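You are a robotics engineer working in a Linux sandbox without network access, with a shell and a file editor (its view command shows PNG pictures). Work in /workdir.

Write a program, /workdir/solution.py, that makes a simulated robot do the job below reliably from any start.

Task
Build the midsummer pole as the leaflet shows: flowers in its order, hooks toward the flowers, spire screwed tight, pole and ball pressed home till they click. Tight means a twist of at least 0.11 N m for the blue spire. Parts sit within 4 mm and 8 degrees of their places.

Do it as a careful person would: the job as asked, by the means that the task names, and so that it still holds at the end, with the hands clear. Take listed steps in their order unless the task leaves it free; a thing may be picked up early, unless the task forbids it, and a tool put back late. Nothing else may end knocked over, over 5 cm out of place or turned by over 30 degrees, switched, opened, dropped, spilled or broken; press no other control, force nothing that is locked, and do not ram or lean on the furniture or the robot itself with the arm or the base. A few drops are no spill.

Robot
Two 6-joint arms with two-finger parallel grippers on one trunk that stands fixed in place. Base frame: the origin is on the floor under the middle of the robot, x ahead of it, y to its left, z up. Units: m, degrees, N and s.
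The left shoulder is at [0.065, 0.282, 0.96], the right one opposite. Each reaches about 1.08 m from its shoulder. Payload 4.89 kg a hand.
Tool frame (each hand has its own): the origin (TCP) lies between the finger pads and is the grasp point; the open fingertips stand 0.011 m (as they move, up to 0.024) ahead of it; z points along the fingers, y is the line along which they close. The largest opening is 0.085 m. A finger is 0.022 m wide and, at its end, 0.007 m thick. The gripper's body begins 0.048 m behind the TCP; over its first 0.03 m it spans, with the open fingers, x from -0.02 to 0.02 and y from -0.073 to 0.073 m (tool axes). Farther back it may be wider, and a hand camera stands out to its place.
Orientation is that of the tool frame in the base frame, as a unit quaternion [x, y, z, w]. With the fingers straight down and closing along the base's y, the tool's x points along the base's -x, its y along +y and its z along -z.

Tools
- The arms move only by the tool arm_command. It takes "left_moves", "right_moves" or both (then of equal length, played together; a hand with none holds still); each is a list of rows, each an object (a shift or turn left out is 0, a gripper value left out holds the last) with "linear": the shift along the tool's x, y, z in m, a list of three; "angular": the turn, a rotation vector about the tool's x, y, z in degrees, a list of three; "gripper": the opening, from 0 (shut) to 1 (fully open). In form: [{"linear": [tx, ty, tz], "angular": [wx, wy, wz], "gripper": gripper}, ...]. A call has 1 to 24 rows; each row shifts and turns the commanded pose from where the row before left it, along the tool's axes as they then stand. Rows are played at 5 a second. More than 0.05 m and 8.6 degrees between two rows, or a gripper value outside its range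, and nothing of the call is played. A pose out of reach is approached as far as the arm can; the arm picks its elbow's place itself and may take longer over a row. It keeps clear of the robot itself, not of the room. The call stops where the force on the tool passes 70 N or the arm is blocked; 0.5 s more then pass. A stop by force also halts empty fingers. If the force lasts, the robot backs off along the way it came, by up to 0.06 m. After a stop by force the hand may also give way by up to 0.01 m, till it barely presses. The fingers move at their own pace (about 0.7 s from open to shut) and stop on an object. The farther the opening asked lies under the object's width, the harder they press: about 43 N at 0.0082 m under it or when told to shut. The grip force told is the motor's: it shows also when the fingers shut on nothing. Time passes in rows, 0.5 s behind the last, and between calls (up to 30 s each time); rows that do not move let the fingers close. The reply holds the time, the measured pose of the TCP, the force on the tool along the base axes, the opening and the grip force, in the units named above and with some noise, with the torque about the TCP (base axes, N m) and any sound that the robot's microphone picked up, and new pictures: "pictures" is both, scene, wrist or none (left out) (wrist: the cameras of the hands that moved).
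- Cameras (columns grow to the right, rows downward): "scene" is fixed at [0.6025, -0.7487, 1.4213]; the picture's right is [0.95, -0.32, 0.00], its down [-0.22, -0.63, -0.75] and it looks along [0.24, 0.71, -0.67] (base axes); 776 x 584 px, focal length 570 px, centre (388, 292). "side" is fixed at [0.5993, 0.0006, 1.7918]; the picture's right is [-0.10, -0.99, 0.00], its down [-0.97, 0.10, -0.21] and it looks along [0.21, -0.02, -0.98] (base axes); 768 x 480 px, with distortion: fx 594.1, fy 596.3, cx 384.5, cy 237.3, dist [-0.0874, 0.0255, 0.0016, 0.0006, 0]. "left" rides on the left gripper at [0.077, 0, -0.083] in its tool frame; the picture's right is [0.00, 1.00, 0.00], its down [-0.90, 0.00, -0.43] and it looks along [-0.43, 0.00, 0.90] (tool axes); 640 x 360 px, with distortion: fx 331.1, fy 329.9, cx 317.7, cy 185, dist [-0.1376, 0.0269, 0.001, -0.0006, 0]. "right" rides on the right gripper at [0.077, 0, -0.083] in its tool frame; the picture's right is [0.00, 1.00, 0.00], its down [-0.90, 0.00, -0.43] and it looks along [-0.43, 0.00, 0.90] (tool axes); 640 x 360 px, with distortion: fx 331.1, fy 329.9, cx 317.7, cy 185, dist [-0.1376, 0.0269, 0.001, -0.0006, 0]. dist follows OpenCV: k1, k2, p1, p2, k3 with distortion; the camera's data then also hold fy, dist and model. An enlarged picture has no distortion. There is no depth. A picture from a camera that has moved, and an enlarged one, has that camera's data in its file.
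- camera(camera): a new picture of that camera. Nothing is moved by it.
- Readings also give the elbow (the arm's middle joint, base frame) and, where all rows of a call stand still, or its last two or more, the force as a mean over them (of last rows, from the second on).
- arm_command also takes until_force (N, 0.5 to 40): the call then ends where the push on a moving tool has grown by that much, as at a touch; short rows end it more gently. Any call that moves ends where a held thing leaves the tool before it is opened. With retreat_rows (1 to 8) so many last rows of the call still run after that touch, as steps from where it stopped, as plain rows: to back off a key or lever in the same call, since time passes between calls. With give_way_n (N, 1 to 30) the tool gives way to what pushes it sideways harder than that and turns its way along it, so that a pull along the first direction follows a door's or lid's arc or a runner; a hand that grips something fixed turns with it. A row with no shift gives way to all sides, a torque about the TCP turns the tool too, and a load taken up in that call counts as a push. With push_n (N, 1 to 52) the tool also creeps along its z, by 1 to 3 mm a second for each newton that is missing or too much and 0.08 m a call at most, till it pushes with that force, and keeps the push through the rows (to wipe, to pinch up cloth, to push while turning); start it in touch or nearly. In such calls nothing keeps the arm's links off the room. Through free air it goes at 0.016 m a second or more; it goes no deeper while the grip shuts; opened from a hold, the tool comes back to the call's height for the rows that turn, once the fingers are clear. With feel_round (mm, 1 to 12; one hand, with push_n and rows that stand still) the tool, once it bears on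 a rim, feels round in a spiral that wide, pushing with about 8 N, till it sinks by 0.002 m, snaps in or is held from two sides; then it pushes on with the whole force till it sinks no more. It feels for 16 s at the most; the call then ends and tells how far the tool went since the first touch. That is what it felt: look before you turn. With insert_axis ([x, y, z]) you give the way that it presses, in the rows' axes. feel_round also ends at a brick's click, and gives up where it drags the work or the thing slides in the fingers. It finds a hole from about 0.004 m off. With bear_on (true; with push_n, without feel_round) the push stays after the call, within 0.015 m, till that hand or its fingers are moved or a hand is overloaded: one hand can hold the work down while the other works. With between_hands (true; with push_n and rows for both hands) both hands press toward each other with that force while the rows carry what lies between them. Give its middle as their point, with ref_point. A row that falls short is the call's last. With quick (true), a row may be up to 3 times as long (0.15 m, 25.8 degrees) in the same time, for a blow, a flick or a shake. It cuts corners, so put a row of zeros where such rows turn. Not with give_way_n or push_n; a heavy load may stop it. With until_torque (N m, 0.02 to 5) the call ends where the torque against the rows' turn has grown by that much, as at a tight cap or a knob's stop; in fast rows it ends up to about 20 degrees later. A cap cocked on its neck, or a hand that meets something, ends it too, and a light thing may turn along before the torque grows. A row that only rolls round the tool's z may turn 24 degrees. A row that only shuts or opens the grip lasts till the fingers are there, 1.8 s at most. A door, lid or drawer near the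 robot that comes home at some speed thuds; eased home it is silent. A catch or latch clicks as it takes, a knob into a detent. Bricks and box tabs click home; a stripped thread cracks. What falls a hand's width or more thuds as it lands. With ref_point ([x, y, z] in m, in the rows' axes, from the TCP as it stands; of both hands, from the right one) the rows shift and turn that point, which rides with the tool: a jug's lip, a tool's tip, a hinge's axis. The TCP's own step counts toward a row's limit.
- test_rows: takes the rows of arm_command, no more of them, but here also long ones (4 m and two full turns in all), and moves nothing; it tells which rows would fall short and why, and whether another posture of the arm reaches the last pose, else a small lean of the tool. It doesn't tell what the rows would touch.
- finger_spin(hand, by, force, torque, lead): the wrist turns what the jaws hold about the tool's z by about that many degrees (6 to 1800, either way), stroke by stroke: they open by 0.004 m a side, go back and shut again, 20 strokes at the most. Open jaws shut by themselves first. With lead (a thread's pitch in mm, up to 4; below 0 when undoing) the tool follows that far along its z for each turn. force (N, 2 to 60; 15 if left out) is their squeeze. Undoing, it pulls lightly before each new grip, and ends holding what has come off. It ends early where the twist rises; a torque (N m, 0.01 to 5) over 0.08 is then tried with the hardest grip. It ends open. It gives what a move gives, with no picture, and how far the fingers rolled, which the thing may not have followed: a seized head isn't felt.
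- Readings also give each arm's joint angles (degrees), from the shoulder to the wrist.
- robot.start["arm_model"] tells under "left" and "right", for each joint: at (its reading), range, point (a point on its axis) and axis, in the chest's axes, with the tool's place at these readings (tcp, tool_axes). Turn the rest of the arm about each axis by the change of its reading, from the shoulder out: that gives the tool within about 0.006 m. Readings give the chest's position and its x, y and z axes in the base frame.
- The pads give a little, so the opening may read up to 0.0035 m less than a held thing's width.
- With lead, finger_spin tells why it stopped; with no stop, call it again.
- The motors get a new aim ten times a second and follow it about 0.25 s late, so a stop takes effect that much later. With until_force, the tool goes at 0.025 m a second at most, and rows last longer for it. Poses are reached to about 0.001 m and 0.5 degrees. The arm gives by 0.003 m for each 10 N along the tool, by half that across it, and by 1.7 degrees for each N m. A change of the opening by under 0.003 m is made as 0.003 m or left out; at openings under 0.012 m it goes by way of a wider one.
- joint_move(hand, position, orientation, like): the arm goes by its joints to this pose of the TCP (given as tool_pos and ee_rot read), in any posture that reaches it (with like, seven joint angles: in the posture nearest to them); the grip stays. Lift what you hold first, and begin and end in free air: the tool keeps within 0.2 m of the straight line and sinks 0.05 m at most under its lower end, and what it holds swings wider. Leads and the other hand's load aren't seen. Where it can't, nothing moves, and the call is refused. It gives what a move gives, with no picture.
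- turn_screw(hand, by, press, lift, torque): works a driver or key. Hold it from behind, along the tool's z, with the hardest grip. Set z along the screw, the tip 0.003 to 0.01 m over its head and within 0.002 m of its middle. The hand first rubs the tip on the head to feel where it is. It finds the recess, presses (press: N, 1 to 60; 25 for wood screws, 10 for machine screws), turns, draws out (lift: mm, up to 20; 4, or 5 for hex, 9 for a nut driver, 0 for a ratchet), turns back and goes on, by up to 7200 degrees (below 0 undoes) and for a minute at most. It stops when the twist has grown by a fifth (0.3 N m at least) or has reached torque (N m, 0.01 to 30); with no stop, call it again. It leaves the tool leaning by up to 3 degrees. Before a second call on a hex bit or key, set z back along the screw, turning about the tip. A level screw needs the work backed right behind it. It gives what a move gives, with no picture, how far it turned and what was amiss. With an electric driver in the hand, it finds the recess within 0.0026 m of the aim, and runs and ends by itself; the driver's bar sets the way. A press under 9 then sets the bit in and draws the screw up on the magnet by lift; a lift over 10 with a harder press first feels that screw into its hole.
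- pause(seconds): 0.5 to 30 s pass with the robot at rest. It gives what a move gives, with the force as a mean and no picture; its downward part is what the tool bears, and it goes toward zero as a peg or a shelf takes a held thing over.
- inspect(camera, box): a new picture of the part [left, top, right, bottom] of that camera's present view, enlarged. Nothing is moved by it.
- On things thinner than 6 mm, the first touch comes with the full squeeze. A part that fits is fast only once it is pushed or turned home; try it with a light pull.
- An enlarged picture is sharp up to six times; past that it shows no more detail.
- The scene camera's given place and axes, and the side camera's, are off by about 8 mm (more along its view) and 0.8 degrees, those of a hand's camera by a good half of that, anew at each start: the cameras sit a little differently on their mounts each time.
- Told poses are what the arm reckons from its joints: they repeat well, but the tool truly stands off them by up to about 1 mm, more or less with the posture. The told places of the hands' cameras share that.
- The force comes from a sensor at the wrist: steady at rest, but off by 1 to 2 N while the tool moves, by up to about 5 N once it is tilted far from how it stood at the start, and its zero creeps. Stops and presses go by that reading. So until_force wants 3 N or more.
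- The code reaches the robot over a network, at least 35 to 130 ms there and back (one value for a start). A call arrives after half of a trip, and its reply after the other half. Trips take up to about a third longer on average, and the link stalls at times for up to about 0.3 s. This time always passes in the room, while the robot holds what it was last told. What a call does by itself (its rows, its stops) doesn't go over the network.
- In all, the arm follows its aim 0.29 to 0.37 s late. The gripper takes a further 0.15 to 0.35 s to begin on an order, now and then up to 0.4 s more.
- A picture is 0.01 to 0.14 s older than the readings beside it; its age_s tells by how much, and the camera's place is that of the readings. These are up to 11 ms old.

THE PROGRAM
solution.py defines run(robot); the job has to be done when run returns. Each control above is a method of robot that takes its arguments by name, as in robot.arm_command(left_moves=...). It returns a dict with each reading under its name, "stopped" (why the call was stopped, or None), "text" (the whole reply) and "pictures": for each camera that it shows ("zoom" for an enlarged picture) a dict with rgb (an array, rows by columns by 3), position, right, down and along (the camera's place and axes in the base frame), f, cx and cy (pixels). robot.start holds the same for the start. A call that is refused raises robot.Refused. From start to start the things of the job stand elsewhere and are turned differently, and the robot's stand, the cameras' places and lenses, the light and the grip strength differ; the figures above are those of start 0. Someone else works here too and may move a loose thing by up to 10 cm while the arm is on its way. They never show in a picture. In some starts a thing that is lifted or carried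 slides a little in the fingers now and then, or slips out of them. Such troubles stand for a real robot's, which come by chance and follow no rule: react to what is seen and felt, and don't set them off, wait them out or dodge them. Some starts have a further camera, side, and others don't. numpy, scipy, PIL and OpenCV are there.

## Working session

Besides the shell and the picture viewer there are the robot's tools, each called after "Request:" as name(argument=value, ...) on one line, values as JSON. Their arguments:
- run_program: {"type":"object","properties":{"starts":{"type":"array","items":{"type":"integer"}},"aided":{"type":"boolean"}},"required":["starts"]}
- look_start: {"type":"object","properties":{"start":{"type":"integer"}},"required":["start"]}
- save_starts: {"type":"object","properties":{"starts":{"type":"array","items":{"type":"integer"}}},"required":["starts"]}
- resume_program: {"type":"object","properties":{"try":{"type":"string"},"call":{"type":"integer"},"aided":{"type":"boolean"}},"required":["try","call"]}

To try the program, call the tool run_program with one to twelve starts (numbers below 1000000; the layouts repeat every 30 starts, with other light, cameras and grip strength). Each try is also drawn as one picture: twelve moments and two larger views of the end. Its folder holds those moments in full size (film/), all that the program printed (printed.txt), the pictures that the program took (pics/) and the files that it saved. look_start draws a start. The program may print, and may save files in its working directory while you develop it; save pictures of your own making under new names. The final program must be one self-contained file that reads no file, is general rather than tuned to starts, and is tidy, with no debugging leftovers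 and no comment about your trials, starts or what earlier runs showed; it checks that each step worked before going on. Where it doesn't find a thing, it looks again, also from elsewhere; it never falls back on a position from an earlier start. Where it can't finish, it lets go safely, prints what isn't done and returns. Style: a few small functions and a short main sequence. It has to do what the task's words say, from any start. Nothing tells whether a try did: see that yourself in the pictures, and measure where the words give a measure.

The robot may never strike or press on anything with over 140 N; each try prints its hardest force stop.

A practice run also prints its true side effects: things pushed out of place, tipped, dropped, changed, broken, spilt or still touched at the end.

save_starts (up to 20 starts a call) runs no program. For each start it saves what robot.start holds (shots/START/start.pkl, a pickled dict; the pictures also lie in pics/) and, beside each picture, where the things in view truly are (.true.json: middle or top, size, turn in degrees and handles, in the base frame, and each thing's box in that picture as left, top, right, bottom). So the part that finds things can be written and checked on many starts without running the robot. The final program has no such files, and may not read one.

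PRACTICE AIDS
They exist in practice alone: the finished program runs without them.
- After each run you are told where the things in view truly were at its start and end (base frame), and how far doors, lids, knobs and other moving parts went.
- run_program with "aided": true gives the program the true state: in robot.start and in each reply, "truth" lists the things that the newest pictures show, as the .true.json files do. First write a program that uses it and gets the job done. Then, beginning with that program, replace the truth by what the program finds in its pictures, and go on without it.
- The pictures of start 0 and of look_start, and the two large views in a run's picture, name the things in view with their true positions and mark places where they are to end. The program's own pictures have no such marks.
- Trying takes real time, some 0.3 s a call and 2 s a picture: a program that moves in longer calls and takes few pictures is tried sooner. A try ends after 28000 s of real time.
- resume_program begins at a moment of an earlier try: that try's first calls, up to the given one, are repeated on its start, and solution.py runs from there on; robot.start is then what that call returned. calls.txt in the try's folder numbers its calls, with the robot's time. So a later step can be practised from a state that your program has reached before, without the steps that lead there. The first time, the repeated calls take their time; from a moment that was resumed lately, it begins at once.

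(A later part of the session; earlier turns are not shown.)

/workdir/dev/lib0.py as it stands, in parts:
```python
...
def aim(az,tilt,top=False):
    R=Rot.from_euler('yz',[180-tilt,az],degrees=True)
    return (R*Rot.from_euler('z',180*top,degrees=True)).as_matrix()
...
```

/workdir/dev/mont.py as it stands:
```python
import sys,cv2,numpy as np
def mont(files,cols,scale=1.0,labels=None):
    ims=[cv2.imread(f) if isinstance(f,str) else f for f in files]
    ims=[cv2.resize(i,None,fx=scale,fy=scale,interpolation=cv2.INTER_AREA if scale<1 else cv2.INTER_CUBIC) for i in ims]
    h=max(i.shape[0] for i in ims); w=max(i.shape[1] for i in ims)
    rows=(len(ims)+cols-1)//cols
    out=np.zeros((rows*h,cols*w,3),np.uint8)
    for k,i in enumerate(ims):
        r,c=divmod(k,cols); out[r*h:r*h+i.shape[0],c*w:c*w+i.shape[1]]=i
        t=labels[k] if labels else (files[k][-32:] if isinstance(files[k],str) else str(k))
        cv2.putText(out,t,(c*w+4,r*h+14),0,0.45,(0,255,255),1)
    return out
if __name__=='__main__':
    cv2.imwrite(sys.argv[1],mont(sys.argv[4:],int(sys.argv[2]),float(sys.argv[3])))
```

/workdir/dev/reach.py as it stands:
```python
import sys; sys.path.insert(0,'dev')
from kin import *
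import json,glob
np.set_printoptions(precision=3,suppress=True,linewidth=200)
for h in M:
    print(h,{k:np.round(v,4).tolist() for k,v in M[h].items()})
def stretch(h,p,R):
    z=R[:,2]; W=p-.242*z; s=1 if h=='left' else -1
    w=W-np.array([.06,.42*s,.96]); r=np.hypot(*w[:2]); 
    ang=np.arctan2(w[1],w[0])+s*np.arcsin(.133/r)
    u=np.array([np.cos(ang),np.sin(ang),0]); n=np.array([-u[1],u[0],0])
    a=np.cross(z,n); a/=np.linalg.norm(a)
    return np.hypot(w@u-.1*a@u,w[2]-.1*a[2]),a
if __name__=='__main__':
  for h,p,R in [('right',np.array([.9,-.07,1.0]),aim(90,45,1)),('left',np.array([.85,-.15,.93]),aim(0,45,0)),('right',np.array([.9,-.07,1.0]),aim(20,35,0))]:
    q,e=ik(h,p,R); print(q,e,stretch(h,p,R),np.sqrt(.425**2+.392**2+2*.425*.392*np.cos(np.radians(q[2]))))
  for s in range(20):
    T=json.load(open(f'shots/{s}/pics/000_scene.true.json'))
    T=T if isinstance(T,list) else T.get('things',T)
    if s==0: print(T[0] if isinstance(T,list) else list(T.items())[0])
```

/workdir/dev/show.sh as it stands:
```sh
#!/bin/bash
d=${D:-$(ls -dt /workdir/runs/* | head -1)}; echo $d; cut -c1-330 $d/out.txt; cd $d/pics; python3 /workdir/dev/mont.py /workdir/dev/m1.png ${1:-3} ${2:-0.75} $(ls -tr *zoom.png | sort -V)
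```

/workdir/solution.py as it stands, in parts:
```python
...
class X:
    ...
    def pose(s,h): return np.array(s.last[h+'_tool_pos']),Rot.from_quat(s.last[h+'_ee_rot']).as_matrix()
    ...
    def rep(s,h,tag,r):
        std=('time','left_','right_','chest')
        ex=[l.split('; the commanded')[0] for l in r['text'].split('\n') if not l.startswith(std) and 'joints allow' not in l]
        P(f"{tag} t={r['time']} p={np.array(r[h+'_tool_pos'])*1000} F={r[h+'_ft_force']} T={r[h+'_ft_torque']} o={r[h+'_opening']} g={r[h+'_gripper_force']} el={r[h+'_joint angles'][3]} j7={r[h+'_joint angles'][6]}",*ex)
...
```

```bash
cd /workdir; sed -i 's/print(h,{k:np.round.*/pass/' dev/reach.py; python3 dev/reach.py; python3 -c "
import pickle
S=pickle.load(open('shots/0/start.pkl','rb'));print(S['arm_model']['right']); print(S.keys())
for s in range(20):
    S=pickle.load(open(f'shots/{s}/start.pkl','rb')); print(s,S['chest position'],S['arm_model']['right']['point'][0],S['left_tool_pos'],S['right_tool_pos'],S['left_ee_rot'],S['right_ee_rot'],list(S['pictures']),S['pictures']['scene']['position'])
"
```

```text
[ 3.05  57.187 36.391 96.612 45.084 94.299] 2.4777739634418982e-16 (np.float64(0.7763670842506037), array([0.997, 0.054, 0.054])) 0.7762165333033494
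[ 33.479  63.133  43.929 146.896 112.957  25.065] 1.6293414676815205e-16 (np.float64(0.7579089773495014), array([ 0.64 , -0.425,  0.64 ])) 0.7577992151638542
[ 13.094  45.527  61.774 142.101  86.045  -5.67 ] 3.2733417378923003e-16 (np.float64(0.7014996736432109), array([0.799, 0.187, 0.571])) 0.7013378807483464
{'name': 'pole foot', 'centre': [0.899, -0.052, 0.752], 'size': [0.27, 0.136, 0.024], 'yaw': -86.0, 'tilt': 0, 'foot_top_z': [0.74, 0.764], 'box': [351, 237, 487, 361]}
{'at': [5.1, -4.18, 0.0, 102.2, 98.03, 89.97, 5.09], 'range': [[-170.0, 170.0], [-95.0, 112.0], [0.0, 0.0], [2.0, 164.0], [-66.0, 273.0], [-170.0, 170.0], [-175.0, 175.0]], 'point': [[0.06, -0.42, 0.0], [0.0477, -0.2825, 0.0], [0.0477, -0.2825, 0.0], [0.0285, -0.4158, 0.4239], [0.4151, -0.3813, 0.3692], [0.4039, -0.2548, 0.3692], [0.5035, -0.2459, 0.2692]], 'axis': [[0.0, 0.0, 1.0], [-0.0888, 0.996, 0.0], [0.0, 0.0, 0.0], [-0.0888, 0.996, 0.0], [0.0888, -0.996, 0.0], [-0.996, -0.0888, -0.0002], [0.0002, 0.0006, -1.0]], 'slides': [False, False, False, False, False, False, False], 'tcp': [0.5035, -0.2458, 0.1272], 'tool_axes': [[-1.0, -0.0001, -0.0002], [-0.0001, 1.0, 0.0006], [0.0002, 0.0006, -1.0]]}
dict_keys(['stopped', 'text', 'time', 'left_tool_pos', 'left_ee_rot', 'left_ft_force', 'left_ft_torque', 'left_opening', 'left_gripper_force', 'left_joint angles', 'left_elbow', 'right_tool_pos', 'right_ee_rot', 'right_ft_force', 'right_ft_torque', 'right_opening', 'right_gripper_force', 'right_joint angles', 'right_elbow', 'chest position', 'chest axes', 'pictures', 'arm_model'])
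0 [-0.0, -0.0001, 0.9601] [0.06, -0.42, 0.0] [0.6948, 0.311, 0.9892] [0.5037, -0.2459, 1.0871] [0.0, 1.0, 0.0, -0.001] [0.0, 1.0, 0.0, 0.0] ['scene', 'right', 'left', 'side'] [ 0.6025 -0.7487  1.4213]
1 [0.0, 0.0, 0.96] [0.06, -0.42, 0.0] [0.5254, 0.1953, 1.0816] [0.687, -0.3789, 1.03] [0.0, 1.0, 0.0, 0.0] [0.0, 1.0, -0.001, 0.0] ['scene', 'right', 'left', 'side'] [0.5694 0.6458 1.4835]
2 [-0.0002, 0.0, 0.9601] [0.06, -0.42, 0.0] [0.6055, 0.2696, 1.0552] [0.502, -0.2498, 1.0523] [0.0, 1.0, 0.0, 0.001] [0.0, 1.0, 0.0, 0.0] ['scene', 'right', 'left', 'side'] [0.651  0.6218 1.5471]
3 [0.0002, 0.0, 0.9599] [0.06, -0.42, 0.0] [0.3989, 0.5978, 1.0311] [0.6832, -0.2873, 1.052] [0.0, 1.0, 0.0, -0.001] [-0.001, 1.0, 0.001, 0.0] ['scene', 'right', 'left', 'side'] [0.1659 0.4637 1.7505]
4 [0.0, -0.0001, 0.9601] [0.06, -0.42, 0.0] [0.4053, 0.5895, 1.004] [0.6265, -0.4038, 1.0159] [0.0, 1.0, 0.0, 0.0] [-0.001, 1.0, -0.001, 0.0] ['scene', 'right', 'left', 'side'] [0.235  0.5213 1.7487]
5 [0.0001, 0.0, 0.9599] [0.06, -0.42, 0.0] [0.702, 0.2705, 0.9925] [0.6447, -0.3756, 1.0152] [0.0, 1.0, 0.0, 0.0] [0.0, 1.0, -0.001, 0.0] ['scene', 'right', 'left', 'side'] [ 0.8783 -0.9278  1.7873]
6 [0.0003, 0.0001, 0.96] [0.06, -0.42, 0.0] [0.6116, 0.2414, 0.9868] [0.5457, -0.269, 1.0581] [0.0, 1.0, 0.0, 0.0] [0.0, 1.0, 0.0, 0.0] ['scene', 'right', 'left', 'side'] [ 0.5164 -0.7742  1.4512]
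7 [0.0001, 0.0001, 0.9599] [0.06, -0.42, 0.0] [0.5437, 0.1375, 1.0663] [0.5998, -0.3081, 1.0904] [-0.001, 1.0, -0.001, 0.0] [0.0, 1.0, 0.0, 0.0] ['scene', 'right', 'left', 'side'] [0.5987 1.0711 1.6462]
8 [0.0, 0.0, 0.9599] [0.06, -0.42, 0.0] [0.5231, 0.2034, 1.0701] [0.5964, -0.2557, 0.9946] [0.0, 1.0, -0.001, 0.002] [0.0, 1.0, 0.0, 0.0] ['scene', 'right', 'left', 'side'] [0.7088 0.6782 1.5627]
9 [0.0001, 0.0001, 0.96] [0.06, -0.42, 0.0] [0.6444, 0.2311, 1.026] [0.6744, -0.385, 1.0105] [0.0, 1.0, 0.0, 0.0] [0.0, 1.0, -0.001, 0.0] ['scene', 'right', 'left', 'side'] [0.6778 0.7265 1.9254]
10 [-0.0001, -0.0, 0.9599] [0.06, -0.42, 0.0] [0.5436, 0.1355, 1.0783] [0.6927, -0.3582, 1.0472] [0.0, 1.0, 0.0, 0.0] [-0.001, 1.0, -0.001, 0.001] ['scene', 'right', 'left', 'side'] [0.4385 0.9372 1.6776]
11 [-0.0001, 0.0, 0.96] [0.06, -0.42, 0.0] [0.3939, 0.6004, 0.9994] [0.6336, -0.3781, 1.0235] [0.001, 1.0, 0.0, -0.001] [0.0, 1.0, -0.002, 0.0] ['scene', 'right', 'left', 'side'] [0.3824 0.8709 1.544 ]
12 [-0.0, 0.0, 0.96] [0.06, -0.42, 0.0] [0.6743, 0.1883, 1.0051] [0.67, -0.2459, 1.0389] [0.0, 1.0, -0.001, 0.001] [0.0, 1.0, 0.0, 0.0] ['scene', 'right', 'left', 'side'] [0.4995 0.9408 1.7152]
13 [-0.0, -0.0, 0.9599] [0.06, -0.42, 0.0] [0.6406, 0.2263, 1.0749] [0.5789, -0.3441, 1.0336] [0.0, 1.0, 0.0, 0.0] [0.0, 1.0, 0.0, 0.0] ['scene', 'right', 'left', 'side'] [0.6526 0.6294 1.545 ]
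14 [0.0, 0.0001, 0.96] [0.06, -0.42, 0.0] [0.7073, 0.3046, 1.0125] [0.6032, -0.3583, 1.0431] [0.0, 1.0, 0.0, 0.0] [0.0, 1.0, 0.0, 0.0] ['scene', 'right', 'left', 'side'] [ 0.5795 -0.9268  1.7832]
15 [-0.0, -0.0002, 0.96] [0.06, -0.42, 0.0] [0.7192, 0.3601, 1.0164] [0.6067, -0.2232, 1.0428] [0.0, 1.0, 0.0, 0.001] [0.0, 1.0, 0.003, -0.002] ['scene', 'right', 'left', 'side'] [ 0.4036 -0.583   1.9791]
16 [-0.0001, 0.0001, 0.9601] [0.06, -0.42, 0.0] [0.7057, 0.3149, 0.9943] [0.5933, -0.2655, 0.9935] [0.001, 1.0, 0.0, 0.001] [0.0, 1.0, 0.0, 0.0] ['scene', 'right', 'left', 'side'] [ 0.1813 -0.4345  1.9621]
17 [-0.0001, 0.0002, 0.9601] [0.06, -0.42, 0.0] [0.5996, 0.1804, 1.0819] [0.5756, -0.27, 1.0712] [0.0, 1.0, 0.0, -0.001] [0.001, 1.0, 0.0, -0.001] ['scene', 'right', 'left', 'side'] [0.6793 0.6447 1.5954]
18 [0.0001, -0.0001, 0.96] [0.06, -0.42, 0.0] [0.589, 0.1571, 1.0294] [0.6799, -0.3421, 0.9977] [0.0, 1.0, -0.001, 0.001] [0.0, 1.0, -0.001, -0.001] ['scene', 'right', 'left', 'side'] [0.58   0.6042 1.5434]
19 [0.0001, -0.0002, 0.9599] [0.06, -0.42, 0.0] [0.4009, 0.5907, 1.0142] [0.563, -0.3466, 1.0507] [0.0, 1.0, -0.001, 0.0] [0.0, 1.0, 0.0, 0.0] ['scene', 'right', 'left', 'side'] [ 0.6191 -0.6981  1.6471]
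```

```bash
cd /workdir; cat > dev/reach2.py <<'E'
import sys; sys.path.insert(0,'dev')
from reach import *
rz=lambda a:Rot.from_euler('z',a,degrees=True).as_matrix()
def things(s):
    out={}
    for f in glob.glob(f'shots/{s}/pics/*.true.json'):
        T=json.load(open(f)); T=T if isinstance(T,list) else T.get('things',T)
        for t in T: out.setdefault(t['name'],t)
    return out
if __name__=='__main__':
  for s in range(20):
    t=things(s); f=t['pole foot']; yaw=f['yaw']+90; c=np.array(f['centre'])+rz(yaw)@[.02,0,0]
    o=[]
    for tilt in (35,45,55,62):
        R=aim(yaw+90,tilt,1); tip=np.r_[c[:2],.997+.001+.011*np.sin(np.radians(tilt))]+rz(yaw)@[0,-.015,0]
        o.append(stretch('right',tip-.0224*R[:,2],R)[0])
    R=aim(yaw-90,50,1); tip=np.r_[c[:2],.997+.001+.011*np.sin(np.radians(50))]+rz(yaw)@[0,.015,0]
    l=stretch('left',tip-.0224*R[:,2],R)[0]
    w=[]
    for tilt in (30,40,50):
        R=aim(yaw,tilt); p=np.r_[c[:2],.915]+rz(yaw)@[-.025,-.092,0]-.01*R[:,2]; w.append(stretch('left',p,R)[0])
    print(s,c[:2],yaw,np.array(o),'left',round(l,3),'wreath',np.array(w),'short',t.get('short crossbar',{}).get('centre'),t.get('short crossbar',{}).get('yaw'))
E
python3 dev/reach2.py
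```

```text
0 [ 0.919 -0.051] 4.0 [0.826 0.814 0.804 0.798] left 0.797 wreath [0.826 0.803 0.787] short [0.827, -0.269, 0.747] -92.0
1 [ 0.888 -0.049] -6.0 [0.767 0.747 0.729 0.719] left 0.806 wreath [0.774 0.747 0.729] short [0.832, -0.307, 0.747] -85.0
2 [ 0.882 -0.059] -9.0 [0.751 0.729 0.71  0.699] left 0.815 wreath [0.767 0.74  0.721] short [0.843, -0.28, 0.747] -112.0
3 [ 0.868 -0.05 ] 5.0 [0.782 0.77  0.759 0.754] left 0.746 wreath [0.79  0.767 0.751] short [0.826, -0.315, 0.747] -80.0
4 [ 0.878 -0.049] -2.0 [0.77  0.752 0.737 0.727] left 0.781 wreath [0.777 0.751 0.734] short [0.796, -0.309, 0.747] -95.0
5 [ 0.908 -0.054] -11.0 [0.771 0.748 0.729 0.717] left 0.847 wreath [0.779 0.751 0.731] short [0.789, -0.297, 0.747] -93.0
6 [ 0.865 -0.072] 1.0 [0.762 0.748 0.736 0.728] left 0.764 wreath [0.79  0.766 0.75 ] short [0.858, -0.311, 0.747] -85.0
7 [ 0.885 -0.042] 15.0 [0.832 0.828 0.827 0.828] left 0.729 wreath [0.827 0.807 0.794] short [0.832, -0.31, 0.747] -102.0
8 [ 0.905 -0.047] -7.0 [0.781 0.76  0.742 0.731] left 0.826 wreath [0.783 0.756 0.738] short [0.828, -0.27, 0.747] -79.0
9 [ 0.876 -0.055] -5.0 [0.758 0.738 0.721 0.711] left 0.792 wreath [0.771 0.744 0.727] short [0.824, -0.285, 0.747] -73.0
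10 [ 0.903 -0.071] -1.0 [0.792 0.776 0.763 0.755] left 0.806 wreath [0.813 0.788 0.771] short [0.815, -0.278, 0.747] -91.0
11 [ 0.864 -0.047] -5.0 [0.748 0.729 0.711 0.7  ] left 0.779 wreath [0.756 0.73  0.712] short [0.94, -0.312, 0.747] -96.0
12 [ 0.913 -0.047] 5.0 [0.824 0.813 0.803 0.798] left 0.787 wreath [0.822 0.799 0.783] short [0.894, -0.284, 0.747] -93.0
13 [ 0.885 -0.068] 1.0 [0.782 0.768 0.755 0.748] left 0.781 wreath [0.802 0.778 0.762] short [0.826, -0.278, 0.747] -96.0
14 [ 0.902 -0.031] 4.0 [0.814 0.801 0.789 0.783] left 0.776 wreath [0.801 0.777 0.761] short [0.797, -0.312, 0.747] -91.0
15 [ 0.872 -0.045] 0.0 [0.771 0.755 0.74  0.732] left 0.766 wreath [0.775 0.75  0.734] short [0.875, -0.258, 0.747] -106.0
16 [ 0.88  -0.052] 2.0 [0.783 0.769 0.756 0.749] left 0.768 wreath [0.792 0.767 0.751] short [0.861, -0.3, 0.747] -88.0
17 [ 0.907 -0.059] 3.0 [0.81  0.797 0.787 0.781] left 0.792 wreath [0.819 0.796 0.78 ] short [0.835, -0.317, 0.747] -93.0
18 [ 0.871 -0.049] 4.0 [0.782 0.769 0.758 0.752] left 0.752 wreath [0.788 0.765 0.749] short [0.797, -0.287, 0.747] -94.0
19 [ 0.909 -0.053] -11.0 [0.772 0.749 0.73  0.719] left 0.847 wreath [0.779 0.751 0.732] short [0.863, -0.28, 0.747] -82.0
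```

```bash
cd /workdir; cat > dev/lib1.py <<'E'
import numpy as np, pickle, os, time
from scipy.spatial.transform import Rotation as Rot
np.set_printoptions(precision=2,suppress=True,linewidth=200)
OUT=open('out.txt','w')
def P(*a): print(*a,file=OUT,flush=True)
def shift(x=0,y=0,z=0):
    T=np.eye(4); T[:3,3]=x,y,z; return T
def turn(axes,*deg):
    T=np.eye(4); T[:3,:3]=Rot.from_euler(axes,deg if len(deg)>1 else deg[0],degrees=True).as_matrix(); return T
def aim(az,tilt,roll=0): return turn('ZYZ',az,180-tilt,roll)
inv=np.linalg.inv
LOG=[]
class Arm:
    def __init__(s,robot,side):
        s.robot,s.side=robot,side; s.read(robot.start); s.goal=s.pose
    def read(s,r):
        g=lambda k:np.array(r[f'{s.side}_{k}'])
        s.pose=shift(*g('tool_pos')); s.pose[:3,:3]=Rot.from_quat(g('ee_rot')).as_matrix()
        s.force,s.torque,s.opening,s.r=g('ft_force'),g('ft_torque'),float(g('opening')),r
    def rep(s,tag):
        r,h=s.r,s.side; std=('time','left_','right_','chest')
        ex=[l.split('; the commanded')[0] for l in r['text'].split('\n') if not l.startswith(std) and 'joints allow' not in l]
        e=inv(s.goal)@s.pose
        P(f"{tag} t={r['time']} p={s.pose[:3,3]*1000} e={(s.pose-s.goal)[:3,3]*1000} {np.degrees(Rot.from_matrix(e[:3,:3]).magnitude()):.1f} F={s.force} T={s.torque} o={s.opening} g={r[h+'_gripper_force']} el={r[h+'_joint angles'][3]} j7={r[h+'_joint angles'][6]}",*ex)
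    def follow(s,poses,width=None,tag='',**kw):
        for k in range(0,len(poses),24):
            rows=[]
            for T in poses[k:k+24]:
                d=inv(s.goal)@T; s.goal=T
                rows.append({'linear':d[:3,3].round(7).tolist(),'angular':Rot.from_matrix(d[:3,:3]).as_rotvec(degrees=True).round(5).tolist()})
            if width is not None: rows[0]['gripper']=width/.085
            r=s.robot.arm_command(**{s.side+'_moves':rows},**kw); s.read(r)
            if r['stopped'] or 'push_n' in kw: s.rep(tag); s.goal=s.pose; return r
        if tag: s.rep(tag)
        return r
    def go(s,T,step=.03,deg=5.3,still=1,**kw):
        A=s.goal; rv=Rot.from_matrix(A[:3,:3].T@T[:3,:3]).as_rotvec(); d=(T-A)[:3,3]
        n=int(max(2,np.ceil(np.linalg.norm(d)/step),np.ceil(np.degrees(np.linalg.norm(rv))/deg)))
        L=[]
        for u in (1-np.cos(np.linspace(0,np.pi,n+1)[1:]))/2:
            Q=shift(*(d*u))@A; Q[:3,:3]=A[:3,:3]@Rot.from_rotvec(rv*u).as_matrix(); L.append(Q)
        return s.follow(L+[T]*still,**kw)
    def line(s,d,n,still=0,**kw):
        A=s.goal; L=[shift(*(np.array(d)*(i+1)/n))@A for i in range(n)]
        return s.follow(L+L[-1:]*still,**kw)
    def grip(s,w,tag='grip',n=1): return s.follow([s.goal]*n,w,tag)
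    def wait(s,t=.5,tag='wait'): s.read(s.robot.pause(seconds=t)); s.rep(tag)
    def look(s,pt,dist,az,tilt,roll=0,**kw):
        return s.go(shift(*pt)@aim(az,tilt,roll)@shift(-.077+.43*dist,0,.083-.903*dist),**kw)
    def shot(s,tag='',box=None):
        r=s.robot.inspect(camera=s.side,box=box) if box else s.robot.camera(camera=s.side)
        pic=list(r['pictures'].values())[0]
        LOG.append(dict(tag=tag,hand=s.side,pic=pic,pose=s.pose,truth=r.get('truth'),box=box)); return pic
    def zoom(s,pt,size,tag=''):
        q=(inv(s.pose)@np.r_[pt[:3],1])[:3]-[.077,0,-.083]; q=[q[1],-.903*q[0]-.43*q[2],-.43*q[0]+.903*q[2]]
        u,v=318+331*q[0]/q[2],185+331*q[1]/q[2]; w=min(331*size/q[2]/2,319); a=360/640
        u=np.clip(u,w,640-w); v=np.clip(v,w*a,360-w*a)
        return s.shot(tag,[int(u-w),int(v-w*a),int(u+w),int(v+w*a)])
def save(): pickle.dump(LOG,open('log.pkl','wb'))
E
cat dev/lib1.py - > solution.py <<'E'
def run(robot):
    R,L=Arm(robot,'right'),Arm(robot,'left')
    ax=np.array([.9183,-.0518,.984])
    L.go(shift(.8,.25,1.05)@aim(-70,55)); L.look(ax,.33,-85,64)
    T0=R.pose; R.rep('start')
    def at(a,dz=0): return shift(*ax)@shift(z=dz)@turn('z',a)@shift(*-ax)@T0
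    def stroke(a0,a1,tag,**kw):
        n=int(np.ceil(abs(a1-a0)/8)); return R.follow([at(a,a/360*.001) for a in np.linspace(a0,a1,n+1)[1:]]+[at(a1,a1/360*.001)]*3,tag=tag,**kw)
    for k in range(12):
        if k<8: stroke(0,-90,f'turn{k}')
        else:
            L.zoom(ax,.06); R.wait()
            for a in range(0,-90,-15):
                r=stroke(a,a-15,f'turn{k} {a-15}')
                if 'crack' in r['text']: return
        R.grip(.037); R.go(T0,deg=15,quick=True,tag='back'); R.grip(.01)
        if k==0: R.shot('own')
        if k>=10: break
    L.zoom(ax,.06); R.grip(.037); save()
E
```

```text
(no output)
```

Request:
resume_program(try="012_start0", call=109)

```text
start 0: the program ran to its end; ended at 322 s after 70 calls; force stops 0; side effects: none; picture: runs/014_start0/film.png
truly, at the start (base frame, m): pole foot middle [0.899, -0.052, 0.752], turned -86.0 degrees; long crossbar middle [0.721, -0.335, 0.747], turned -91.0 degrees; large wreath middle [0.704, 0.333, 0.771], turned -87.0 degrees; large wreath middle [0.708, 0.261, 0.771], turned -87.0 degrees; short crossbar middle [0.827, -0.269, 0.747], turned -92.0 degrees; small wreath middle [0.711, 0.189, 0.766], turned -87.0 degrees; small wreath middle [0.715, 0.117, 0.766], turned -87.0 degrees; pole sleeve middle [0.826, -0.376, 0.763], turned -108.0 degrees; white flower middle [0.82, 0.182, 0.775], turned -100.0 degrees; blue flower middle [0.892, 0.257, 0.775], turned -100.0 degrees; yellow flower middle [0.849, 0.353, 0.775], turned -100.0 degrees; pink flower middle [0.882, 0.2, 0.775], turned -100.0 degrees; red flower middle [0.83, 0.239, 0.775], turned -100.0 degrees; purple flower middle [0.84, 0.296, 0.775], turned -100.0 degrees; orange flower middle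 [0.902, 0.315, 0.775], turned -100.0 degrees; little birch middle [0.927, -0.262, 0.796], turned -86.0 degrees
truly, at the end (base frame, m): pole foot middle [0.897, -0.051, 0.752], turned -87.0 degrees; long crossbar middle [0.901, -0.051, 0.915], turned -87.0 degrees; large wreath middle [0.704, 0.333, 0.771], turned -87.0 degrees; large wreath middle [0.708, 0.261, 0.771], turned -87.0 degrees; short crossbar middle [0.901, -0.051, 0.975], turned -87.0 degrees; small wreath middle [0.711, 0.189, 0.766], turned -87.0 degrees; small wreath middle [0.715, 0.117, 0.766], turned -87.0 degrees; pole sleeve middle [0.916, -0.051, 0.945], turned -87.0 degrees; white flower middle [0.82, 0.182, 0.775], turned -100.0 degrees; blue flower middle [0.892, 0.257, 0.775], turned -100.0 degrees; yellow flower middle [0.849, 0.353, 0.775], turned -100.0 degrees; pink flower middle [0.882, 0.2, 0.775], turned -100.0 degrees; red flower middle [0.83, 0.239, 0.775], turned -100.0 degrees; purple flower middle [0.84, 0.296, 0.775], turned -100.0 degrees; orange flower middle [0.902, 0.315, 0.775], turned -100.0 degrees; little birch middle [0.942, -0.154, 0.796], turned -87.0 degrees
```

```bash
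cd /workdir; dev/show.sh 4 0.6
```

```text
/workdir/runs/014_start0
start t=200.6 p=[ 918.8  -53.3 1011. ] e=[0. 0. 0.] 0.0 F=[ 0.  -0.1  0.9] T=[ 0.07 -0.03  0.02] o=0.0273 g=43.2 el=39.9 j7=-52.5 the right tool went since the first touch: [0.0017, 0.0024, -0.0094] stopped in row 3 (right hand): it sank and bears again, or is held from two sides
turn0 t=207.9 p=[ 917.   -51.6 1011.4] e=[0.2  0.7  0.65] 0.5 F=[2.6 0.2 1.1] T=[0.58 0.   0.1 ] o=0.0273 g=43.5 el=36.2 j7=41.0
grip t=209.2 p=[ 915.8  -52.3 1011.3] e=[-1.   -0.    0.55] 0.5 F=[ 0.4 -1.   1. ] T=[0.17 0.14 0.06] o=0.0369 g=0.1 el=35.6 j7=40.9
back t=211.3 p=[ 918.5  -52.8 1012.1] e=[-0.3  0.5  1.1] 0.2 F=[ 0.1 -0.1 -0.3] T=[ 0.07  0.04 -0.01] o=0.0369 g=0.0 el=39.6 j7=-52.6
grip t=212.8 p=[ 918.8  -53.1 1012.5] e=[0.  0.2 1.5] 0.2 F=[ 2.2 -1.2  1. ] T=[ 0.06  0.04 -0.01] o=0.0273 g=42.9 el=39.5 j7=-52.6
turn1 t=216.6 p=[ 916.8  -52.7 1012.1] e=[-0.   -0.4   1.35] 0.3 F=[ 1.1 -4.5  1.8] T=[0.39 0.16 0.11] o=0.0273 g=43.3 el=36.1 j7=40.5
grip t=217.8 p=[ 916.1  -51.5 1012.1] e=[-0.7   0.8   1.35] 0.3 F=[-0.1 -1.4  0.7] T=[0.2  0.07 0.08] o=0.0369 g=0.1 el=36.1 j7=40.6
back t=219.9 p=[ 918.2  -52.4 1012.4] e=[-0.6  0.9  1.4] 0.1 F=[ 0.2 -0.4  0.3] T=[0.05 0.07 0.  ] o=0.0369 g=0.1 el=39.6 j7=-52.3
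grip t=221.4 p=[ 918.2  -52.4 1012.6] e=[-0.6  0.9  1.6] 0.2 F=[ 0.4 -0.7  0.4] T=[0.12 0.07 0.01] o=0.0273 g=42.8 el=39.6 j7=-52.3
turn2 t=225.2 p=[ 916.6  -52.9 1013.5] e=[-0.2  -0.6   2.75] 0.4 F=[ 2.4 -4.   1.1] T=[0.28 0.15 0.07] o=0.0273 g=43.2 el=36.2 j7=40.6
grip t=226.4 p=[ 916.1  -51.5 1012.6] e=[-0.7   0.8   1.85] 0.2 F=[-0.2 -1.7  1.2] T=[0.25 0.08 0.11] o=0.0369 g=0.1 el=35.7 j7=40.8
back t=228.5 p=[ 918.   -51.9 1013.3] e=[-0.8  1.4  2.3] 0.3 F=[-0.3  0.1 -0.1] T=[ 0.02  0.   -0.05] o=0.0369 g=0.1 el=39.9 j7=-52.2
grip t=229.8 p=[ 917.9  -51.9 1013.4] e=[-0.9  1.4  2.4] 0.2 F=[-0.5  0.1  0.8] T=[ 0.    0.05 -0.01] o=0.0273 g=42.1 el=39.9 j7=-52.2
turn3 t=233.5 p=[ 916.8  -53.1 1014.3] e=[-0.   -0.8   3.55] 0.7 F=[ 2.5 -4.8  1.1] T=[0.23 0.06 0.11] o=0.0273 g=42.8 el=36.3 j7=40.9
grip t=235.3 p=[ 916.5  -52.7 1014.4] e=[-0.3  -0.4   3.65] 0.9 F=[ 0.5 -1.3  1. ] T=[0.19 0.17 0.07] o=0.0369 g=0.0 el=36.4 j7=41.2
back t=237.4 p=[ 917.5  -51.6 1013.7] e=[-1.3  1.7  2.7] 0.2 F=[-0.4 -0.3  0. ] T=[ 0.06 -0.02 -0.03] o=0.0369 g=0.0 el=40.0 j7=-52.2
grip t=238.9 p=[ 917.6  -51.7 1013.8] e=[-1.2  1.6  2.8] 0.2 F=[ 0.7 -1.1  0.2] T=[0.11 0.01 0.  ] o=0.0276 g=43.1 el=40.0 j7=-52.2
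turn4 t=242.6 p=[ 916.5  -51.8 1014.5] e=[-0.3   0.5   3.75] 0.6 F=[ 2.2 -3.9  0.6] T=[0.13 0.04 0.06] o=0.0276 g=43.1 el=36.3 j7=40.7
grip t=243.7 p=[ 915.4  -50.6 1014.3] e=[-1.4   1.7   3.55] 0.3 F=[ 0.1 -1.4  0.9] T=[0.21 0.1  0.1 ] o=0.0369 g=0.0 el=35.9 j7=40.9
back t=245.8 p=[ 917.9  -51.4 1013.7] e=[-0.9  1.9  2.7] 0.2 F=[ 0.  -0.3  0.2] T=[0.05 0.03 0.  ] o=0.0369 g=0.0 el=39.8 j7=-52.2
grip t=247.1 p=[ 917.8  -51.4 1013.8] e=[-1.   1.9  2.8] 0.2 F=[-0.4 -0.2  0.5] T=[0.08 0.06 0.  ] o=0.0276 g=43.2 el=39.8 j7=-52.2
turn5 t=250.8 p=[ 916.1  -52.  1014.6] e=[-0.7   0.3   3.85] 0.6 F=[ 2.3 -4.2  1.2] T=[0.22 0.07 0.06] o=0.0276 g=43.0 el=35.6 j7=41.1
grip t=252.1 p=[ 915.3  -50.8 1014.6] e=[-1.5   1.5   3.85] 0.6 F=[ 0.3 -1.7  1. ] T=[0.24 0.14 0.1 ] o=0.0375 g=0.1 el=35.6 j7=41.2
back t=254.2 p=[ 917.   -51.5 1014.7] e=[-1.8  1.8  3.7] 0.2 F=[-0.4 -0.6  0.4] T=[ 0.07  0.   -0.03] o=0.0375 g=0.1 el=40.2 j7=-52.1
grip t=255.7 p=[ 916.8  -51.5 1014.9] e=[-2.   1.8  3.9] 0.2 F=[-0.8 -0.4  0.3] T=[ 0.12 -0.01 -0.02] o=0.0267 g=43.1 el=40.2 j7=-52.1
turn6 t=259.4 p=[ 915.8  -51.5 1016. ] e=[-1.    0.8   5.25] 1.0 F=[ 2.7 -5.3  1. ] T=[0.29 0.09 0.12] o=0.0267 g=42.8 el=36.5 j7=41.3
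grip t=260.8 p=[ 914.5  -49.9 1014.8] e=[-2.3   2.4   4.05] 0.3 F=[ 0.2 -1.2  1.1] T=[0.18 0.15 0.08] o=0.0372 g=0.1 el=35.9 j7=40.9
back t=262.9 p=[ 916.9  -50.4 1014.8] e=[-1.9  2.9  3.8] 0.3 F=[ 0.1 -0.7 -0.4] T=[0.13 0.03 0.01] o=0.0372 g=0.1 el=40.2 j7=-52.1
grip t=264.4 p=[ 917.   -50.5 1014.9] e=[-1.8  2.8  3.9] 0.3 F=[ 0.7 -0.9  0.2] T=[0.12 0.04 0.01] o=0.0267 g=42.2 el=40.1 j7=-52.1
turn7 t=268.1 p=[ 915.5  -51.1 1015.5] e=[-1.3   1.2   4.75] 0.9 F=[ 2.2 -4.3  1.1] T=[0.23 0.06 0.09] o=0.0267 g=42.8 el=36.3 j7=41.2
grip t=269.2 p=[ 915.2  -49.8 1015.7] e=[-1.6   2.5   4.95] 0.6 F=[ 0.3 -1.3  0.8] T=[0.2  0.13 0.08] o=0.0372 g=0.1 el=35.6 j7=41.4
back t=271.3 p=[ 916.5  -50.7 1015.6] e=[-2.3  2.6  4.6] 0.6 F=[ 0.2 -0.6  0. ] T=[0.1  0.05 0.02] o=0.0372 g=0.0 el=40.3 j7=-51.6
grip t=272.8 p=[ 916.8  -50.9 1015.6] e=[-2.   2.4  4.6] 0.6 F=[ 1.6 -1.5  0.1] T=[0.13 0.06 0.03] o=0.0267 g=42.4 el=40.2 j7=-51.7
wait t=273.9 p=[ 916.8  -50.8 1015.6] e=[-2.   2.5  4.6] 0.5 F=[ 1.8 -1.5  0.3] T=[0.12 0.06 0.03] o=0.0267 g=42.9 el=40.2 j7=-51.7
turn8 -15 t=275.6 p=[ 916.4  -50.7 1015.7] e=[-1.99  2.68  4.74] 0.2 F=[ 2.  -2.1  0.6] T=[0.13 0.07 0.05] o=0.0267 g=42.7 el=47.7 j7=-35.3
turn8 -30 t=277.2 p=[ 916.1  -50.7 1015.8] e=[-1.88  2.65  4.88] 0.5 F=[ 2.1 -2.6  0.8] T=[0.17 0.08 0.1 ] o=0.0267 g=42.2 el=51.7 j7=-19.4
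turn8 -45 t=278.9 p=[ 916.1  -50.4 1015.5] e=[-1.49  2.81  4.63] 0.5 F=[ 2.1 -4.   1.2] T=[0.23 0.08 0.14] o=0.0267 g=42.7 el=52.5 j7=-4.5
turn8 -60 t=280.6 p=[ 915.8  -50.5 1015.6] e=[-1.45  2.48  4.77] 0.5 F=[ 2.  -3.6  0.9] T=[0.25 0.14 0.16] o=0.0267 g=42.7 el=50.4 j7=10.0
turn8 -75 t=282.4 p=[ 915.4  -50.6 1015.9] e=[-1.58  2.07  5.11] 0.5 F=[ 2.2 -3.6  1.5] T=[0.22 0.1  0.12] o=0.0267 g=43.1 el=44.9 j7=25.3
turn8 -90 t=284.1 p=[ 915.5  -50.4 1015.9] e=[-1.3   1.9   5.15] 0.5 F=[ 2.4 -5.   1.8] T=[0.24 0.13 0.12] o=0.0267 g=42.6 el=35.6 j7=41.2
grip t=285.4 p=[ 914.7  -49.  1016.1] e=[-2.1   3.3   5.35] 0.5 F=[ 0.3 -2.   0.9] T=[0.27 0.15 0.13] o=0.0372 g=0.0 el=35.5 j7=41.3
back t=287.4 p=[ 916.6  -50.1 1016.2] e=[-2.2  3.2  5.2] 0.4 F=[-0.1 -0.4 -0.4] T=[ 0.11  0.   -0.02] o=0.0372 g=0.0 el=40.2 j7=-51.9
grip t=288.9 p=[ 916.8  -50.2 1016.3] e=[-2.   3.1  5.3] 0.4 F=[ 0.8 -0.9  0.1] T=[ 0.1  -0.01 -0.04] o=0.0267 g=43.3 el=40.1 j7=-52.0
wait t=290.0 p=[ 916.8  -50.2 1016.3] e=[-2.   3.1  5.3] 0.4 F=[ 1.  -1.1  0.2] T=[ 0.1   0.02 -0.01] o=0.0267 g=43.2 el=40.1 j7=-52.0
turn9 -15 t=291.7 p=[ 916.2  -50.4 1016.4] e=[-2.19  2.98  5.44] 0.4 F=[ 1.7 -1.1  0.6] T=[0.16 0.02 0.03] o=0.0267 g=43.3 el=47.9 j7=-35.2
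turn9 -30 t=293.4 p=[ 916.   -50.6 1016.8] e=[-1.98  2.75  5.88] 0.5 F=[ 2.2 -0.9  1.2] T=[0.21 0.05 0.08] o=0.0267 g=42.9 el=51.8 j7=-19.5
turn9 -45 t=295.1 p=[ 915.7  -50.4 1016.8] e=[-1.89  2.81  5.92] 0.5 F=[ 2.2 -2.9  1.2] T=[0.26 0.02 0.13] o=0.0267 g=42.9 el=52.5 j7=-4.6
turn9 -60 t=296.8 p=[ 915.3  -50.2 1016.8] e=[-1.95  2.78  5.97] 0.5 F=[ 2.1 -3.3  1.9] T=[0.15 0.07 0.09] o=0.0267 g=42.8 el=50.3 j7=10.0
turn9 -75 t=298.5 p=[ 915.   -50.2 1016.9] e=[-1.98  2.47  6.11] 0.5 F=[ 2.  -3.8  1.2] T=[0.21 0.03 0.14] o=0.0267 g=42.5 el=44.9 j7=25.2
turn9 -90 t=300.2 p=[ 914.6  -50.2 1016.9] e=[-2.2   2.1   6.15] 0.6 F=[ 2.1 -3.4  1.2] T=[0.19 0.1  0.06] o=0.0267 g=42.9 el=35.8 j7=41.2
grip t=301.5 p=[ 914.2  -48.9 1016.9] e=[-2.6   3.4   6.15] 0.6 F=[ 0.  -1.3  1.4] T=[0.21 0.14 0.09] o=0.0372 g=0.0 el=35.7 j7=41.3
back t=303.6 p=[ 916.5  -50.  1016.6] e=[-2.3  3.3  5.6] 0.4 F=[ 0.1 -0.5  0.1] T=[0.09 0.04 0.01] o=0.0372 g=0.0 el=40.1 j7=-51.9
grip t=304.9 p=[ 916.7  -50.1 1016.8] e=[-2.1  3.2  5.8] 0.4 F=[ 1.5 -0.6  0.5] T=[0.04 0.06 0.02] o=0.0267 g=42.5 el=40.0 j7=-51.9
wait t=306.0 p=[ 916.7  -50.1 1016.8] e=[-2.1  3.2  5.8] 0.4 F=[ 1.4 -0.7  0.4] T=[0.06 0.04 0.01] o=0.0267 g=42.6 el=40.0 j7=-51.9
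turn10 -15 t=307.7 p=[ 916.4  -50.1 1016.8] e=[-1.99  3.28  5.84] 0.6 F=[ 1.4 -1.3  1.2] T=[ 0.02  0.01 -0.01] o=0.0267 g=42.5 el=47.9 j7=-34.9
turn10 -30 t=309.4 p=[ 916.2  -50.2 1016.8] e=[-1.78  3.15  5.88] 0.7 F=[ 2.  -2.1  0.5] T=[0.12 0.05 0.07] o=0.0267 g=42.7 el=51.8 j7=-19.3
turn10 -45 t=311.1 p=[ 915.   -49.9 1017. ] e=[-2.59  3.31  6.12] 0.6 F=[ 2.8 -3.   1.1] T=[0.18 0.1  0.13] o=0.0267 g=42.6 el=52.6 j7=-4.5
turn10 -60 t=312.8 p=[ 914.8  -49.8 1017. ] e=[-2.45  3.18  6.17] 0.7 F=[ 2.3 -4.   1.3] T=[0.17 0.08 0.12] o=0.0267 g=42.9 el=50.3 j7=10.3
turn10 -75 t=314.5 p=[ 914.5  -49.9 1017.1] e=[-2.48  2.77  6.31] 0.5 F=[ 2.1 -3.   1.7] T=[0.15 0.08 0.12] o=0.0267 g=43.1 el=45.0 j7=25.2
turn10 -90 t=316.2 p=[ 914.5  -50.  1017.1] e=[-2.3   2.3   6.35] 0.4 F=[ 2.  -4.1  1.1] T=[0.2  0.06 0.13] o=0.0267 g=42.7 el=35.9 j7=41.0
grip t=317.5 p=[ 913.8  -48.5 1017.2] e=[-3.    3.8   6.45] 0.4 F=[ 0.3 -1.8  1. ] T=[0.27 0.13 0.1 ] o=0.0372 g=0.2 el=35.8 j7=41.1
back t=319.6 p=[ 915.9  -49.4 1017.6] e=[-2.9  3.9  6.6] 0.6 F=[-0.2 -0.4  0. ] T=[ 0.08  0.01 -0.02] o=0.0372 g=0.0 el=40.5 j7=-51.7
grip t=320.9 p=[ 916.3  -49.7 1017.5] e=[-2.5  3.6  6.5] 0.5 F=[ 0.8 -0.3  0.3] T=[ 0.09  0.05 -0.02] o=0.0276 g=42.8 el=40.4 j7=-51.7
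grip t=322.3 p=[ 916.2  -49.7 1017.6] e=[-2.6  3.6  6.6] 0.5 F=[ 0.  -0.5  0. ] T=[ 0.09  0.03 -0.01] o=0.0375 g=0.0 el=40.4 j7=-51.7
```

View /workdir/dev/m1.png

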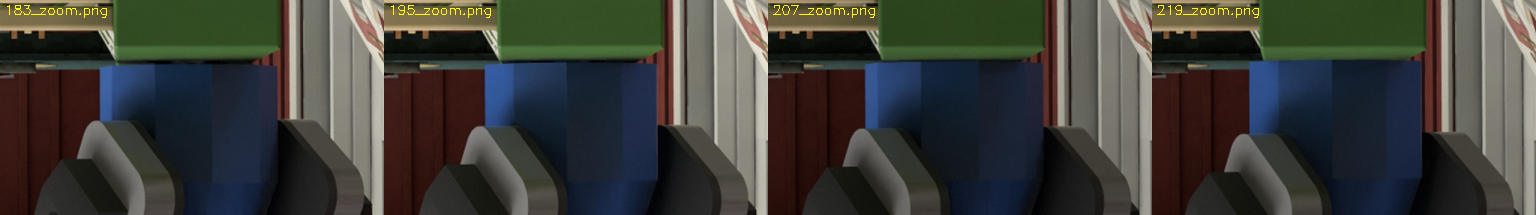

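```bash
cd /workdir; tail -3 runs/014_start0/calls.txt
python3 - <<'E'
s=open('dev/lib1.py').read()
s=s.replace("A=s.goal; rv=Rot","s.goal=A=s.pose; rv=Rot")
open('dev/lib1.py','w').write(s)
E
cat dev/lib1.py - > solution.py <<'E'
def run(robot):
    R,L=Arm(robot,'right'),Arm(robot,'left')
    ax=np.array([.9165,-.0510,.984])
    T0=shift(.9170,-.0525,1.009)@aim(65,33)
    def at(a,dz=0): return shift(*ax)@shift(z=dz)@turn('z',a)@shift(*-ax)@T0
    def stroke(a0,a1,tag,**kw):
        n=int(np.ceil(abs(a1-a0)/8)); return R.follow([at(a,a/360*.001) for a in np.linspace(a0,a1,n+1)[1:]]+[at(a1,a1/360*.001)]*3,tag=tag,**kw)
    R.go(T0,tag='back'); R.shot('own')
    for k in range(3):
        R.grip(.01); L.zoom(ax,.08)
        for a in range(0,-90,-15):
            r=stroke(a,a-15,f'turn{k} {a-15}')
            if 'crack' in r['text'] or R.torque[2]>.5: L.zoom(ax,.08); R.grip(.037); return
        L.zoom(ax,.08); R.grip(.037); R.go(T0,deg=15,quick=True,tag='back')
    save()
E
```

```text
177 320.9 s arm_command
178 321.0 s inspect
179 322.3 s arm_command
```

Request:
resume_program(try="014_start0", call=179)

```text
start 0: the program ran to its end; ended at 371 s after 35 calls; force stops 0; side effects: none; picture: runs/015_start0/film.png
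truly, at the start (base frame, m): pole foot middle [0.899, -0.052, 0.752], turned -86.0 degrees; long crossbar middle [0.721, -0.335, 0.747], turned -91.0 degrees; large wreath middle [0.704, 0.333, 0.771], turned -87.0 degrees; large wreath middle [0.708, 0.261, 0.771], turned -87.0 degrees; short crossbar middle [0.827, -0.269, 0.747], turned -92.0 degrees; small wreath middle [0.711, 0.189, 0.766], turned -87.0 degrees; small wreath middle [0.715, 0.117, 0.766], turned -87.0 degrees; pole sleeve middle [0.826, -0.376, 0.763], turned -108.0 degrees; white flower middle [0.82, 0.182, 0.775], turned -100.0 degrees; blue flower middle [0.892, 0.257, 0.775], turned -100.0 degrees; yellow flower middle [0.849, 0.353, 0.775], turned -100.0 degrees; pink flower middle [0.882, 0.2, 0.775], turned -100.0 degrees; red flower middle [0.83, 0.239, 0.775], turned -100.0 degrees; purple flower middle [0.84, 0.296, 0.775], turned -100.0 degrees; orange flower middle [0.902, 0.315, 0.775], turned -100.0 degrees; little birch middle [0.927, -0.262, 0.796], turned -86.0 degrees
truly, at the end (base frame, m): pole foot middle [0.913, -0.033, 0.752], turned -178.0 degrees; long crossbar middle [0.912, -0.037, 0.915], turned -178.0 degrees; large wreath middle [0.704, 0.333, 0.771], turned -87.0 degrees; large wreath middle [0.708, 0.261, 0.771], turned -87.0 degrees; short crossbar middle [0.913, -0.037, 0.975], turned -179.0 degrees; small wreath middle [0.711, 0.189, 0.766], turned -87.0 degrees; small wreath middle [0.715, 0.117, 0.766], turned -87.0 degrees; pole sleeve middle [0.913, -0.052, 0.945], turned -179.0 degrees; white flower middle [0.82, 0.182, 0.775], turned -100.0 degrees; blue flower middle [0.892, 0.257, 0.775], turned -100.0 degrees; yellow flower middle [0.849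, 0.353, 0.775], turned -100.0 degrees; pink flower middle [0.882, 0.2, 0.775], turned -100.0 degrees; red flower middle [0.83, 0.239, 0.775], turned -100.0 degrees; purple flower middle [0.84, 0.296, 0.775], turned -100.0 degrees; orange flower middle [0.902, 0.315, 0.775], turned -100.0 degrees; little birch middle [0.809, -0.077, 0.796], turned -178.0 degrees
```

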